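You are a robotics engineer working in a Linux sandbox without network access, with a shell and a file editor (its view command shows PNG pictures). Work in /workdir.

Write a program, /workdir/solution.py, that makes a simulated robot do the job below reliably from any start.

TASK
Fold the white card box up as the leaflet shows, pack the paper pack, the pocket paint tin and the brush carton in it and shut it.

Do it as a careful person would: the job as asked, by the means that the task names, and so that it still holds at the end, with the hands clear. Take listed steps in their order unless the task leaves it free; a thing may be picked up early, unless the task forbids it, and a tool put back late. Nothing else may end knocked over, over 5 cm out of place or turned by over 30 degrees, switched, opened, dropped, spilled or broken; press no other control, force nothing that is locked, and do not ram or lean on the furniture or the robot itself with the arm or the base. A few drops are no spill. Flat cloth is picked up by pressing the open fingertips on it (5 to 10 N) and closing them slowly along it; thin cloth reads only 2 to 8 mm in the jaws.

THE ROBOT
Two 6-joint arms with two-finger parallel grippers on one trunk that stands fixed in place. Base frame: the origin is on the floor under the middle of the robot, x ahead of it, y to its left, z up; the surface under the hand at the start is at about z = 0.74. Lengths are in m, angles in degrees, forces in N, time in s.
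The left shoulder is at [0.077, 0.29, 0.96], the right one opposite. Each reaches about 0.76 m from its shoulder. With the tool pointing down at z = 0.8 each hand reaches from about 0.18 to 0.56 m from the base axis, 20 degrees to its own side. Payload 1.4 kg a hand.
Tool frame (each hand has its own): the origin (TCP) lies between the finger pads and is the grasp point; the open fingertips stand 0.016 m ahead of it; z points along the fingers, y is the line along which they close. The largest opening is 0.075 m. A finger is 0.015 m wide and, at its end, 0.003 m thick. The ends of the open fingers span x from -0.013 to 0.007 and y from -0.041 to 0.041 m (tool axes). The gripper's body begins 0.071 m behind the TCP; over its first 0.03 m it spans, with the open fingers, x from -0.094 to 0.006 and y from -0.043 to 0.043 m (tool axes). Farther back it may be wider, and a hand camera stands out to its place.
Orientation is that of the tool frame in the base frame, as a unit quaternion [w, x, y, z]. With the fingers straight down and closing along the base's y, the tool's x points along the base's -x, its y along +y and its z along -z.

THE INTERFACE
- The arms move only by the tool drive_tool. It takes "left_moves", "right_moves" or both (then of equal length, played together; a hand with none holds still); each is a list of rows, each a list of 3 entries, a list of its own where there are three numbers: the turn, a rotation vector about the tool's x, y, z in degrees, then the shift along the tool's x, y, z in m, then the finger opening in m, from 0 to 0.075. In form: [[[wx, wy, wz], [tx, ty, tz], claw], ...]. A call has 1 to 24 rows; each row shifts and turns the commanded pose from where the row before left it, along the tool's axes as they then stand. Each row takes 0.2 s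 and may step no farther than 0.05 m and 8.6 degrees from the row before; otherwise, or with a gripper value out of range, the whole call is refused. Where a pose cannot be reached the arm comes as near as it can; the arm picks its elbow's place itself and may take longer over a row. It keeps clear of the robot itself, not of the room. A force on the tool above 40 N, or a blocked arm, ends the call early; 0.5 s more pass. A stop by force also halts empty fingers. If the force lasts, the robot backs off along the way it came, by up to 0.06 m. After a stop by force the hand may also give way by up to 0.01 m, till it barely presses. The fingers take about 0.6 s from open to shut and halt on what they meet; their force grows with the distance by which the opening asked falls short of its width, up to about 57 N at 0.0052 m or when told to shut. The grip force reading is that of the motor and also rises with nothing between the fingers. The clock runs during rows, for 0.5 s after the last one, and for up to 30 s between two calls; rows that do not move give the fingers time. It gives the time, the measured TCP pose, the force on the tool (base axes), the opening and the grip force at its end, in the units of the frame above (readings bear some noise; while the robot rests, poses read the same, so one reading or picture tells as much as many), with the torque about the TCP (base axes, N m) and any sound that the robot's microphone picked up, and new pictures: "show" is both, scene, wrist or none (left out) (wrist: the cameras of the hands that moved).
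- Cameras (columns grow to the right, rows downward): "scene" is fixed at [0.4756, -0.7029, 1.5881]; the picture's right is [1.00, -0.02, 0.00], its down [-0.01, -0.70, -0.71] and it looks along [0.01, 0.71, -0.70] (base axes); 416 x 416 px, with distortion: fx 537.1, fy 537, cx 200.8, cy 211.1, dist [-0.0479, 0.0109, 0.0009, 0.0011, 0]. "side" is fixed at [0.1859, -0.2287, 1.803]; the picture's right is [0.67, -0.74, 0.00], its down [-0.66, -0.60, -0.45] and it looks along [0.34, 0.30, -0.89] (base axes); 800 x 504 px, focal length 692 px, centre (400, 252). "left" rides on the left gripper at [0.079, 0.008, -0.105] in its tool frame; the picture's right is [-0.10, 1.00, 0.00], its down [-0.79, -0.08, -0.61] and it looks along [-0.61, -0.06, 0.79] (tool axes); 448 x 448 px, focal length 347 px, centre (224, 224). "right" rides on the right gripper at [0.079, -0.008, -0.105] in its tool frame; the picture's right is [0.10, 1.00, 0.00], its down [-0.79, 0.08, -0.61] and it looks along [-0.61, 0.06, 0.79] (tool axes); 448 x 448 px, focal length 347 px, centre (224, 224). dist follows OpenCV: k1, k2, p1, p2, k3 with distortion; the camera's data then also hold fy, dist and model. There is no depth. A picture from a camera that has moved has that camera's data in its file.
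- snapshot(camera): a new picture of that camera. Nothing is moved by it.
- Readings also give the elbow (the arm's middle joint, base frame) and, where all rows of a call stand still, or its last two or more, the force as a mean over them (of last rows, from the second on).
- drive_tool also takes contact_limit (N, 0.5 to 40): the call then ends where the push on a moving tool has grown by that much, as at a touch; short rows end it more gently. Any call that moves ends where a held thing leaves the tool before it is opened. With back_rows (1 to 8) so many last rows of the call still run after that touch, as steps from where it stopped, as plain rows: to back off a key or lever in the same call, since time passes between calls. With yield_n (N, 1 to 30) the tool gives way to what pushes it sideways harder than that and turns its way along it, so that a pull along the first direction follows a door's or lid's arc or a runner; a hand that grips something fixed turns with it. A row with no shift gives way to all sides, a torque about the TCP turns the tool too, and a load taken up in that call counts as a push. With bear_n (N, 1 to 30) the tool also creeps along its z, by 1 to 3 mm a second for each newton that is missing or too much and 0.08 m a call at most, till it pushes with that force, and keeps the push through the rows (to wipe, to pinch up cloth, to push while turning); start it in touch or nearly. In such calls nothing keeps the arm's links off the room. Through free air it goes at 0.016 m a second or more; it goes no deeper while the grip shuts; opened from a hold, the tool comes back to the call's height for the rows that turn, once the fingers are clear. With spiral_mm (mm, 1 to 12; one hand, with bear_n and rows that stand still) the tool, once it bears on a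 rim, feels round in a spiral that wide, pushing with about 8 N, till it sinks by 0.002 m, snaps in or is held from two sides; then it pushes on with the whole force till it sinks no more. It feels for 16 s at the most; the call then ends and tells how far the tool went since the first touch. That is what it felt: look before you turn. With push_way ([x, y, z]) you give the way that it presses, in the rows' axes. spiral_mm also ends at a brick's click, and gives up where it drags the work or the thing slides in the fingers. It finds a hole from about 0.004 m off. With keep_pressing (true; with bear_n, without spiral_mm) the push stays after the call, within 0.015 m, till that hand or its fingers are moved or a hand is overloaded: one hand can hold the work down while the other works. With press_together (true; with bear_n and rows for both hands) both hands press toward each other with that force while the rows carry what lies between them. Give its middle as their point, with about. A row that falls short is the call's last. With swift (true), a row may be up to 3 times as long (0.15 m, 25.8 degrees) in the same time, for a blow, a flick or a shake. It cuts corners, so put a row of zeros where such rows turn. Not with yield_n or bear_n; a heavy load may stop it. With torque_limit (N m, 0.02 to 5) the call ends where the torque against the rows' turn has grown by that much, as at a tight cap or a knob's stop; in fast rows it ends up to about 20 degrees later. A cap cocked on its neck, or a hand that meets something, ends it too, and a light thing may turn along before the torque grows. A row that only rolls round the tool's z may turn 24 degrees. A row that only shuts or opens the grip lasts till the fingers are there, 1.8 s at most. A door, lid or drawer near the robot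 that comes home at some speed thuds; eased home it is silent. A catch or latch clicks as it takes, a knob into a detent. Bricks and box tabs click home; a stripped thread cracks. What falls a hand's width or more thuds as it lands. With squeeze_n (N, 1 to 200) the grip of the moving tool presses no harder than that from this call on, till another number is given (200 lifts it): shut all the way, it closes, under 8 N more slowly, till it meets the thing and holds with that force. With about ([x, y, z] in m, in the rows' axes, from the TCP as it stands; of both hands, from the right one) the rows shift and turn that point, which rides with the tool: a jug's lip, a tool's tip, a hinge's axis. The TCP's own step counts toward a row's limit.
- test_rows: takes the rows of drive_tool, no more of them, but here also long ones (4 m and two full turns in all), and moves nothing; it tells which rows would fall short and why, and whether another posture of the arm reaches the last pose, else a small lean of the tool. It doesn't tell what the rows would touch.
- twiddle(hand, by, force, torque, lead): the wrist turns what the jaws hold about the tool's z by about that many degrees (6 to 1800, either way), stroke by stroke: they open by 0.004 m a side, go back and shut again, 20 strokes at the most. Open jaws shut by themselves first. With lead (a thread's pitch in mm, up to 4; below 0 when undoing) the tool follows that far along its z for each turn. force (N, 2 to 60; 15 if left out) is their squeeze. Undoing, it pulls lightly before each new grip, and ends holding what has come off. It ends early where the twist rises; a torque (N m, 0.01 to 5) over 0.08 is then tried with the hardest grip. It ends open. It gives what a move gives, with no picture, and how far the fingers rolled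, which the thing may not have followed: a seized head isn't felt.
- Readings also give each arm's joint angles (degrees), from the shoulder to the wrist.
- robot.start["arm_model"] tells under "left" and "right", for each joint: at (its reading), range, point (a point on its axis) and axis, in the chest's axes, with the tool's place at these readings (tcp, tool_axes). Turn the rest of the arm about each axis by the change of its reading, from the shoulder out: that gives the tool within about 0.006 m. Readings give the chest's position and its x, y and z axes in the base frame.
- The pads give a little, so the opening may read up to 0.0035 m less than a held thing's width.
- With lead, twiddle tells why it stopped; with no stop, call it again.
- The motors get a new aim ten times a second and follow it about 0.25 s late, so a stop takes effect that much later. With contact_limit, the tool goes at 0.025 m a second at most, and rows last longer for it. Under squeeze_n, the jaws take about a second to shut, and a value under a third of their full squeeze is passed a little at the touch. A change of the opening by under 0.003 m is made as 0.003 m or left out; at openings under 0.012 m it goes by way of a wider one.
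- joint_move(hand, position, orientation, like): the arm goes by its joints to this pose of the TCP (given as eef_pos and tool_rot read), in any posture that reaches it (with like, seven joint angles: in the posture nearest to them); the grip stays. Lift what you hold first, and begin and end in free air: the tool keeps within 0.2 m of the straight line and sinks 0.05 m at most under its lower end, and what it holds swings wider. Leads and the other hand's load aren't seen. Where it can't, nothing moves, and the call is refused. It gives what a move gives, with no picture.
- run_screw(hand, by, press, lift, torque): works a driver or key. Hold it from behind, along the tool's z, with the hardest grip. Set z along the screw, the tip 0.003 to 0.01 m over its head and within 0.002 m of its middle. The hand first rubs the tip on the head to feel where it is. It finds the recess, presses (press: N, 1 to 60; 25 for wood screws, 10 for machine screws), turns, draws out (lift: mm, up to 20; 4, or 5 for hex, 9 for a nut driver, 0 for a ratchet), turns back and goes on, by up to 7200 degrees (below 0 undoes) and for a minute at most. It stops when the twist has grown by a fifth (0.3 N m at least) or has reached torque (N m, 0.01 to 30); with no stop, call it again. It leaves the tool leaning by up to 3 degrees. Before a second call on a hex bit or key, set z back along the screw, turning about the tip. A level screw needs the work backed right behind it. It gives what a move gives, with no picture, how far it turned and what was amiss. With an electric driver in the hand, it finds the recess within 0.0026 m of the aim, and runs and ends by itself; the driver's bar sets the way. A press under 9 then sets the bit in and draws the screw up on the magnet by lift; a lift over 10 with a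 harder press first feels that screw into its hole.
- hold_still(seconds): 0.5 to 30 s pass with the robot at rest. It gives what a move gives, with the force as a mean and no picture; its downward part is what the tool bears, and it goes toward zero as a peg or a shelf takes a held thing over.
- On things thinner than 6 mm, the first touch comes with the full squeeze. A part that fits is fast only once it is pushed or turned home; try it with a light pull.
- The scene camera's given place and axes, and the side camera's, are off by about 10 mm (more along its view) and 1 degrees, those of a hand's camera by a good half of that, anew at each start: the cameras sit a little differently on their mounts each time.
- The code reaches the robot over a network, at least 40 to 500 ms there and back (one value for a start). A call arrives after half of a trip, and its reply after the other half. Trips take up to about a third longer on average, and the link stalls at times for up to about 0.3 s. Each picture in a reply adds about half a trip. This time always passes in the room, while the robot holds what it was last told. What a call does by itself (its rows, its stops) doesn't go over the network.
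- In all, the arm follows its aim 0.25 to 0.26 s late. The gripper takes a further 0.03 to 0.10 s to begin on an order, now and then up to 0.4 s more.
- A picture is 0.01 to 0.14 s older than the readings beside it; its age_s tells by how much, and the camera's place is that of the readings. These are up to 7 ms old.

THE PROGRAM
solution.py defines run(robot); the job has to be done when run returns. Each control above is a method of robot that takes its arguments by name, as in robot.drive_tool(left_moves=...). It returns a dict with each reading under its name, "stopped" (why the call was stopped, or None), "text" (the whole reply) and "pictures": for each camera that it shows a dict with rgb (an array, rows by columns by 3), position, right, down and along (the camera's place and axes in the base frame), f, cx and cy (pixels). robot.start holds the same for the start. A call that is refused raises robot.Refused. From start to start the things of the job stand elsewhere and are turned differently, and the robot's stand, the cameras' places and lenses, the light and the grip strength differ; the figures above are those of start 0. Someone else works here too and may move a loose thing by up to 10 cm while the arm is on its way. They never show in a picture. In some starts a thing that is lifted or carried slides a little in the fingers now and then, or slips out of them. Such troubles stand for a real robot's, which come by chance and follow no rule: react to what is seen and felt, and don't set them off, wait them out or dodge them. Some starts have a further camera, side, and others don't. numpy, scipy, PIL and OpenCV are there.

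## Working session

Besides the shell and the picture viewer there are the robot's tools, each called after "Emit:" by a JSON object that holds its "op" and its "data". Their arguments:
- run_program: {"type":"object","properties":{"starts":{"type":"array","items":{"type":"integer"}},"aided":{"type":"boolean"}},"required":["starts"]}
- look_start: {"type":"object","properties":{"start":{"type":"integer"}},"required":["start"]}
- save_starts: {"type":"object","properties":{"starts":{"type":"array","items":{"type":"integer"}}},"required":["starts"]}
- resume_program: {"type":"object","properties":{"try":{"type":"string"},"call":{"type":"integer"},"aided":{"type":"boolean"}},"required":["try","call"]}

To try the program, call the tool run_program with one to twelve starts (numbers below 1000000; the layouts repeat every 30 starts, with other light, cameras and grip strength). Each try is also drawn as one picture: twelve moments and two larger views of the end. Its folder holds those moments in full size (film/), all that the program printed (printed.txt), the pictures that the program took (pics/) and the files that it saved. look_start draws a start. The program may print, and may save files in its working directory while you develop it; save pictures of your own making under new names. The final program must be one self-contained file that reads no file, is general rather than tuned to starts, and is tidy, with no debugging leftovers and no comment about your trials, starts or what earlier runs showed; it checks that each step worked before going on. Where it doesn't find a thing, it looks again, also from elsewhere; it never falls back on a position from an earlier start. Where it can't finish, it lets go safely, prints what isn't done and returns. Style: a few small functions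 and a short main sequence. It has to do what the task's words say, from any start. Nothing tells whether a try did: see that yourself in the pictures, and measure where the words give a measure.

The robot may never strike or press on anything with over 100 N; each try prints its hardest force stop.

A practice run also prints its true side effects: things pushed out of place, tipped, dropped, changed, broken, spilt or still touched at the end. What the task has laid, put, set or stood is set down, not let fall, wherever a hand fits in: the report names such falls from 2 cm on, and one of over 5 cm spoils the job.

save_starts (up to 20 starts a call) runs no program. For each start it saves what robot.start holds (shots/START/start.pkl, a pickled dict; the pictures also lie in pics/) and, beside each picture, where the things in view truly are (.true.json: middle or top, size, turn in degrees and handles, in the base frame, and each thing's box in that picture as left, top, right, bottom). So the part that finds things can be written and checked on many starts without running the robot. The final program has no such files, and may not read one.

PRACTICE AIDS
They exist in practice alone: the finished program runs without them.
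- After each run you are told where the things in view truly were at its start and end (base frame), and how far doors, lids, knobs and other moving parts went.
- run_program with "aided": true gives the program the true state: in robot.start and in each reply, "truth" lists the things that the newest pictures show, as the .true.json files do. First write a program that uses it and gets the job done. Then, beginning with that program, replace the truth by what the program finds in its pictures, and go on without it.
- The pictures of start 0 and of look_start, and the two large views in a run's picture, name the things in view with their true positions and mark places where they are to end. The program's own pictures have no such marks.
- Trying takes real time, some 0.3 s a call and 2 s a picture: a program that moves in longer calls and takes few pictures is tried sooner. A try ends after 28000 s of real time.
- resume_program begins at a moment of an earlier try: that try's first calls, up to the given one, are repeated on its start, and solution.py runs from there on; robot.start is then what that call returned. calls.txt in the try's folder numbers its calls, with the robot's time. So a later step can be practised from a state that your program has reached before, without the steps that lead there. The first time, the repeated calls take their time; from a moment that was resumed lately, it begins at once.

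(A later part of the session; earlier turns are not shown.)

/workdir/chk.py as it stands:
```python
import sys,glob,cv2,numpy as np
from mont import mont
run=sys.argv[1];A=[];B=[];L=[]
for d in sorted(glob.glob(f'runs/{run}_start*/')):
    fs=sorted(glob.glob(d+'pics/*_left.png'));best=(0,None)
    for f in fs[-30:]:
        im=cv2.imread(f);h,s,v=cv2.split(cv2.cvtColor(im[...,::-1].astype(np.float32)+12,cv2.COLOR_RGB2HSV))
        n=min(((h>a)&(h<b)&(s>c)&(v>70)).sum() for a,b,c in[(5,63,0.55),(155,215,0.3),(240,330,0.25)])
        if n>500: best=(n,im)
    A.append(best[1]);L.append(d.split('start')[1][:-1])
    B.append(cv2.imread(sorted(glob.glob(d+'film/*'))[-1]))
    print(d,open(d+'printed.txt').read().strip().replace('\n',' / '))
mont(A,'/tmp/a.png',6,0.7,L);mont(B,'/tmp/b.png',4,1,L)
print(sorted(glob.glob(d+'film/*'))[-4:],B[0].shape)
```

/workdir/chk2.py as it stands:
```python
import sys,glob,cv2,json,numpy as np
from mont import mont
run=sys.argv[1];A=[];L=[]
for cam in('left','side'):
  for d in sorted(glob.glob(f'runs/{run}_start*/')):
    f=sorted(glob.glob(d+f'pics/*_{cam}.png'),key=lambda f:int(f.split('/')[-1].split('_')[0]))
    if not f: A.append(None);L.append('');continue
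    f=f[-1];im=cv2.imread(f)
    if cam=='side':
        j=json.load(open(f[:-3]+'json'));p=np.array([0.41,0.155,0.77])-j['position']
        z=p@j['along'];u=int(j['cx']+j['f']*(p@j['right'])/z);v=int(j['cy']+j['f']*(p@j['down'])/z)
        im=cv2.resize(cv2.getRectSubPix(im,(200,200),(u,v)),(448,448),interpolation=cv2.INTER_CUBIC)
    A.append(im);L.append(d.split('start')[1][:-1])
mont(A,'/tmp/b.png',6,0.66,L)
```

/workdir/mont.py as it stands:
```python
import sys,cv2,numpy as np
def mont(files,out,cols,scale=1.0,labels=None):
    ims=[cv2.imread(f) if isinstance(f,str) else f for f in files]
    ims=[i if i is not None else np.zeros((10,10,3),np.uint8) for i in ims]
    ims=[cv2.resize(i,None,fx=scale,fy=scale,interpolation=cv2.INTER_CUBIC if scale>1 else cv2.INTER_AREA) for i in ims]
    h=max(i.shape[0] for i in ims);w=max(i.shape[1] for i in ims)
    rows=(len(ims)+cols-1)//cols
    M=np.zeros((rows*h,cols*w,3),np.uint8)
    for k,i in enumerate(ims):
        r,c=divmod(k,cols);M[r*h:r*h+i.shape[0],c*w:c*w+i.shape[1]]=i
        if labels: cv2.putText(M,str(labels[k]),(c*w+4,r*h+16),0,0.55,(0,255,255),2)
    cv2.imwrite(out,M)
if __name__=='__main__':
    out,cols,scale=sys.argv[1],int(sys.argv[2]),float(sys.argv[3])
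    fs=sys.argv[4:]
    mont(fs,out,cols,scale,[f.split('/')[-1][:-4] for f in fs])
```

```bash
cd /workdir && cmp solution.py sol_169.py && echo same && wc -l solution.py && python3 chk.py 170; python3 chk2.py 170; ls -la /tmp/a.png /tmp/b.png
```

```text
same
1950 solution.py
runs/170_start395/ The box is folded, packed and shut.
runs/170_start396/ The box is folded, packed and shut.
runs/170_start397/ The box is folded, packed and shut.
runs/170_start398/ The box is folded, packed and shut.
runs/170_start399/ The box is folded, packed and shut.
runs/170_start400/ The box is folded, packed and shut.
runs/170_start401/ The box is folded, packed and shut.
runs/170_start402/ The box is folded, packed and shut.
runs/170_start403/ The box is folded, packed and shut.
runs/170_start404/ The box is folded, packed and shut.
runs/170_start407/ The box is folded, packed and shut.
runs/170_start412/ The box is folded, packed and shut.
['runs/170_start412/film/08_826s.png', 'runs/170_start412/film/09_968s.png', 'runs/170_start412/film/10_1138s.png', 'runs/170_start412/film/11_1252s.png'] (400, 640, 3)
-rw-r--r-- 1 agent agent 1648006 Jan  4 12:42 /tmp/a.png
-rw-r--r-- 1 agent agent 2690013 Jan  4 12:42 /tmp/b.png
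```

View /tmp/a.png

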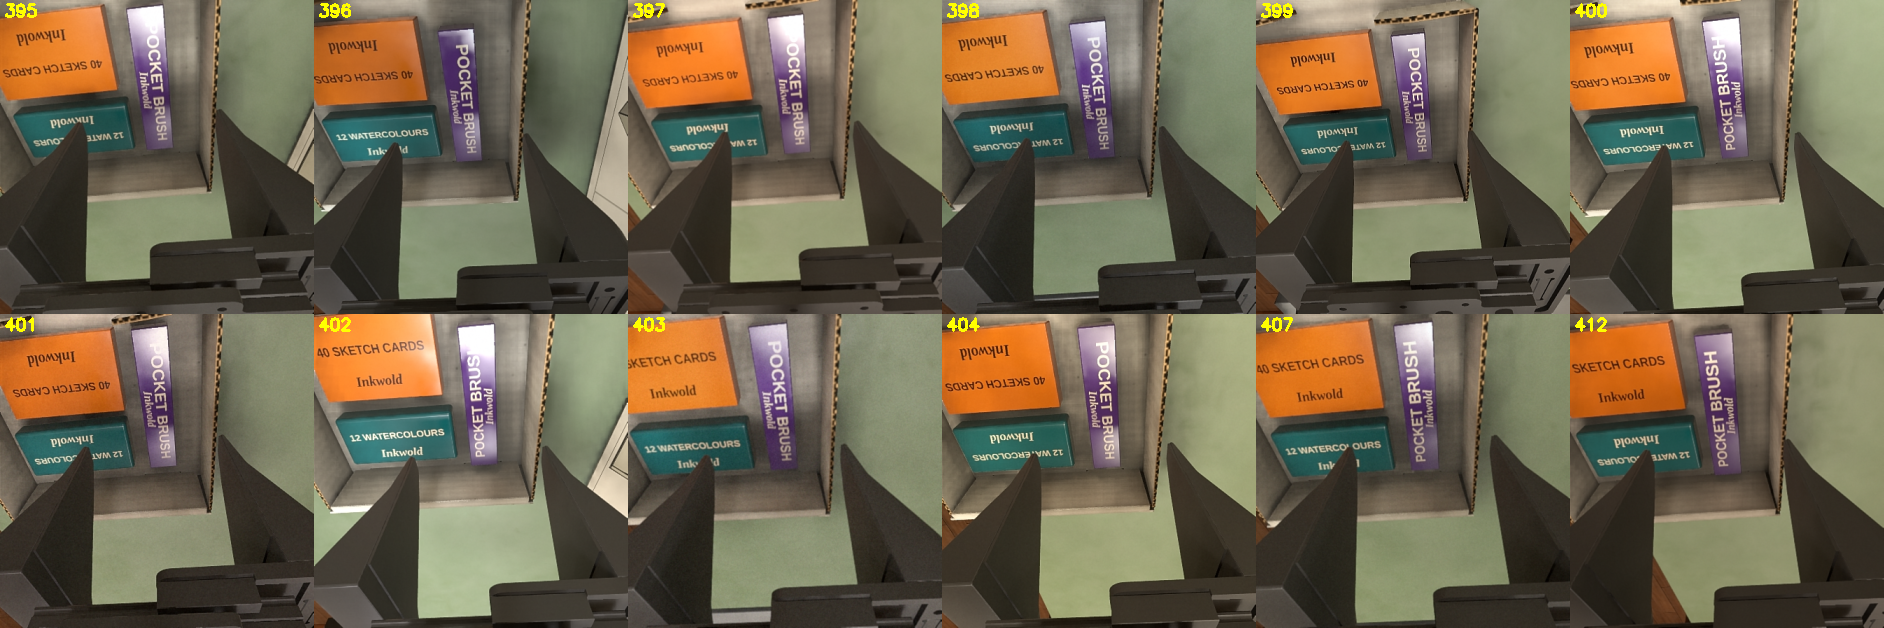

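View /tmp/b.png

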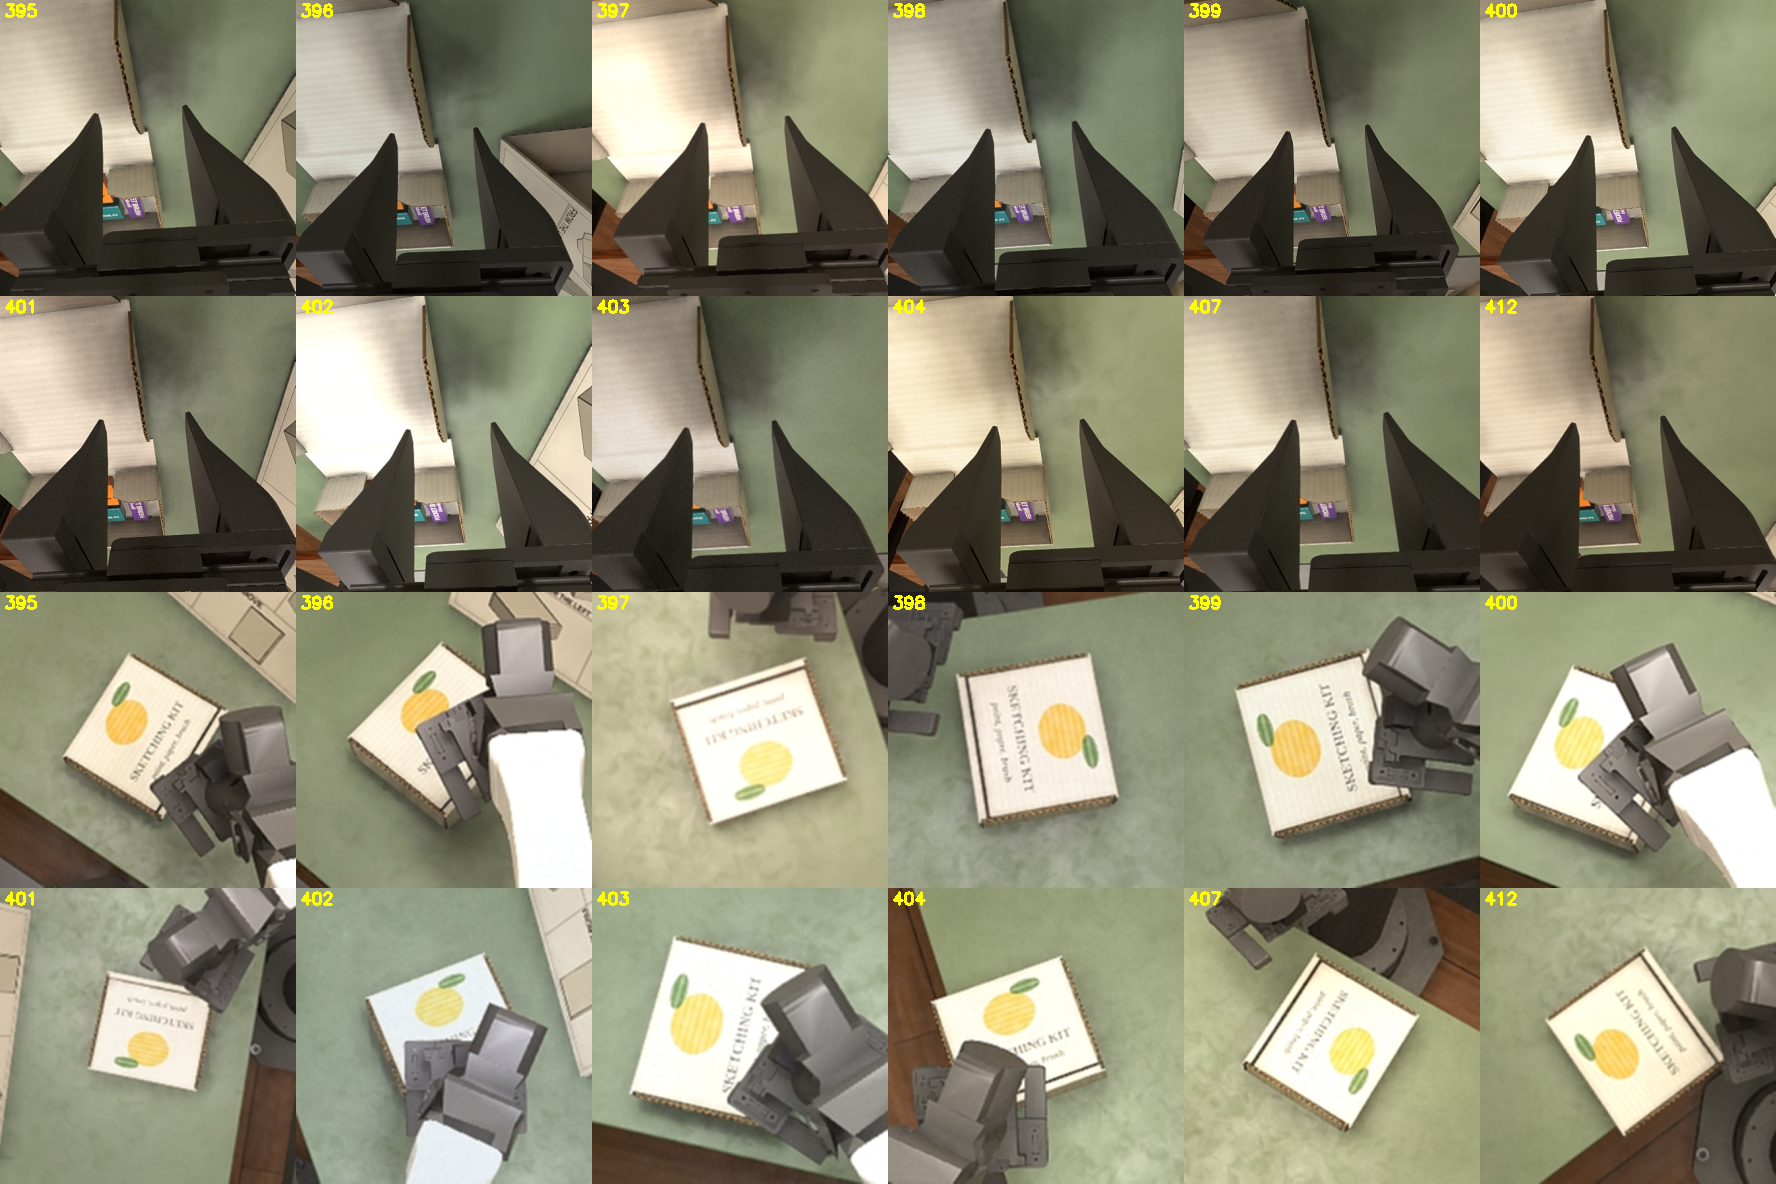

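```bash
cd /workdir && python3 -m py_compile solution.py && echo compiles; grep -nE '^(import|from) ' solution.py; echo '--- leftovers:'; grep -nE 'truth|pickle|\bopen\(|imwrite|imread|np\.load|np\.save|DEBUG|TODO' solution.py; echo '--- tail:'; tail -45 solution.py; echo '--- printed:'; cat runs/169_start*/printed.txt runs/170_start*/printed.txt | sort | uniq -c | sort -rn | head
```

```text
compiles
6:import contextlib
7:import itertools
8:import re
10:import cv2
11:import numpy as np
12:from scipy.ndimage import map_coordinates
13:from scipy.spatial.transform import Rotation
--- leftovers:
--- tail:
    bot.gap = np.linspace([0.2, right - 0.01, TABLE], [0.8, right - 0.01, TABLE], 40)


def clear_table(bot):
    set_box(bot, [bot.place[0], np.clip(1000 * bot.box.centre[1] + 30, bot.place[1], 290), 0], (20, 40, 6))
    bot.park(bot.left)
    bot.calibrate(bot.right, bot.box.at(0, -130))
    make_room(bot)


def fold_front(bot):
    roll_front(bot)
    seat_front(bot)


def attempt(bot, step, *arguments):
    """Do a step, starting it afresh if it fails; False if it cannot be done."""
    for again in range(3):
        try:
            if again and bot.place is not None:
                bot.survey(None)
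            if step not in (begin, clear_table, shut, press_home):
                set_box(bot, bot.place)
            step(bot, *arguments)
            return True
        except (Failed, bot.link.Refused) as trouble:
            print("Trouble:", trouble)
            bot.stand_clear()
    return False


def run(robot):
    bot = Job(robot)
    steps = [("find the blank", begin), ("make room for folding", clear_table),
             *[(f"fold the {name}", fold_panel, bot.left, name, 76, 145) for name in ("right side", "left side")],
             *[(f"fold the {name} ear", fold_ear, f"{name} ear", angle)
               for name, angle in (("left back", 92), ("right back", 92), ("right front", 86), ("left front", 86))],
             ("crease the inner wall", fold_inner), ("roll in the front wall", fold_front), ("fold the wings and flap", fold_lid),
             *[(f"pack the {item.name}", pack, item) for item in bot.items], ("shut the box", shut),
             ("press the front edge home", press_home)]
    for done, (_, *step) in enumerate(steps):
        if not attempt(bot, *step):
            print("Not done:", ", ".join(name for name, *_ in steps[done:]))
            return
    print("The box is folded, packed and shut.")
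--- printed:
     24 The box is folded, packed and shut.
```

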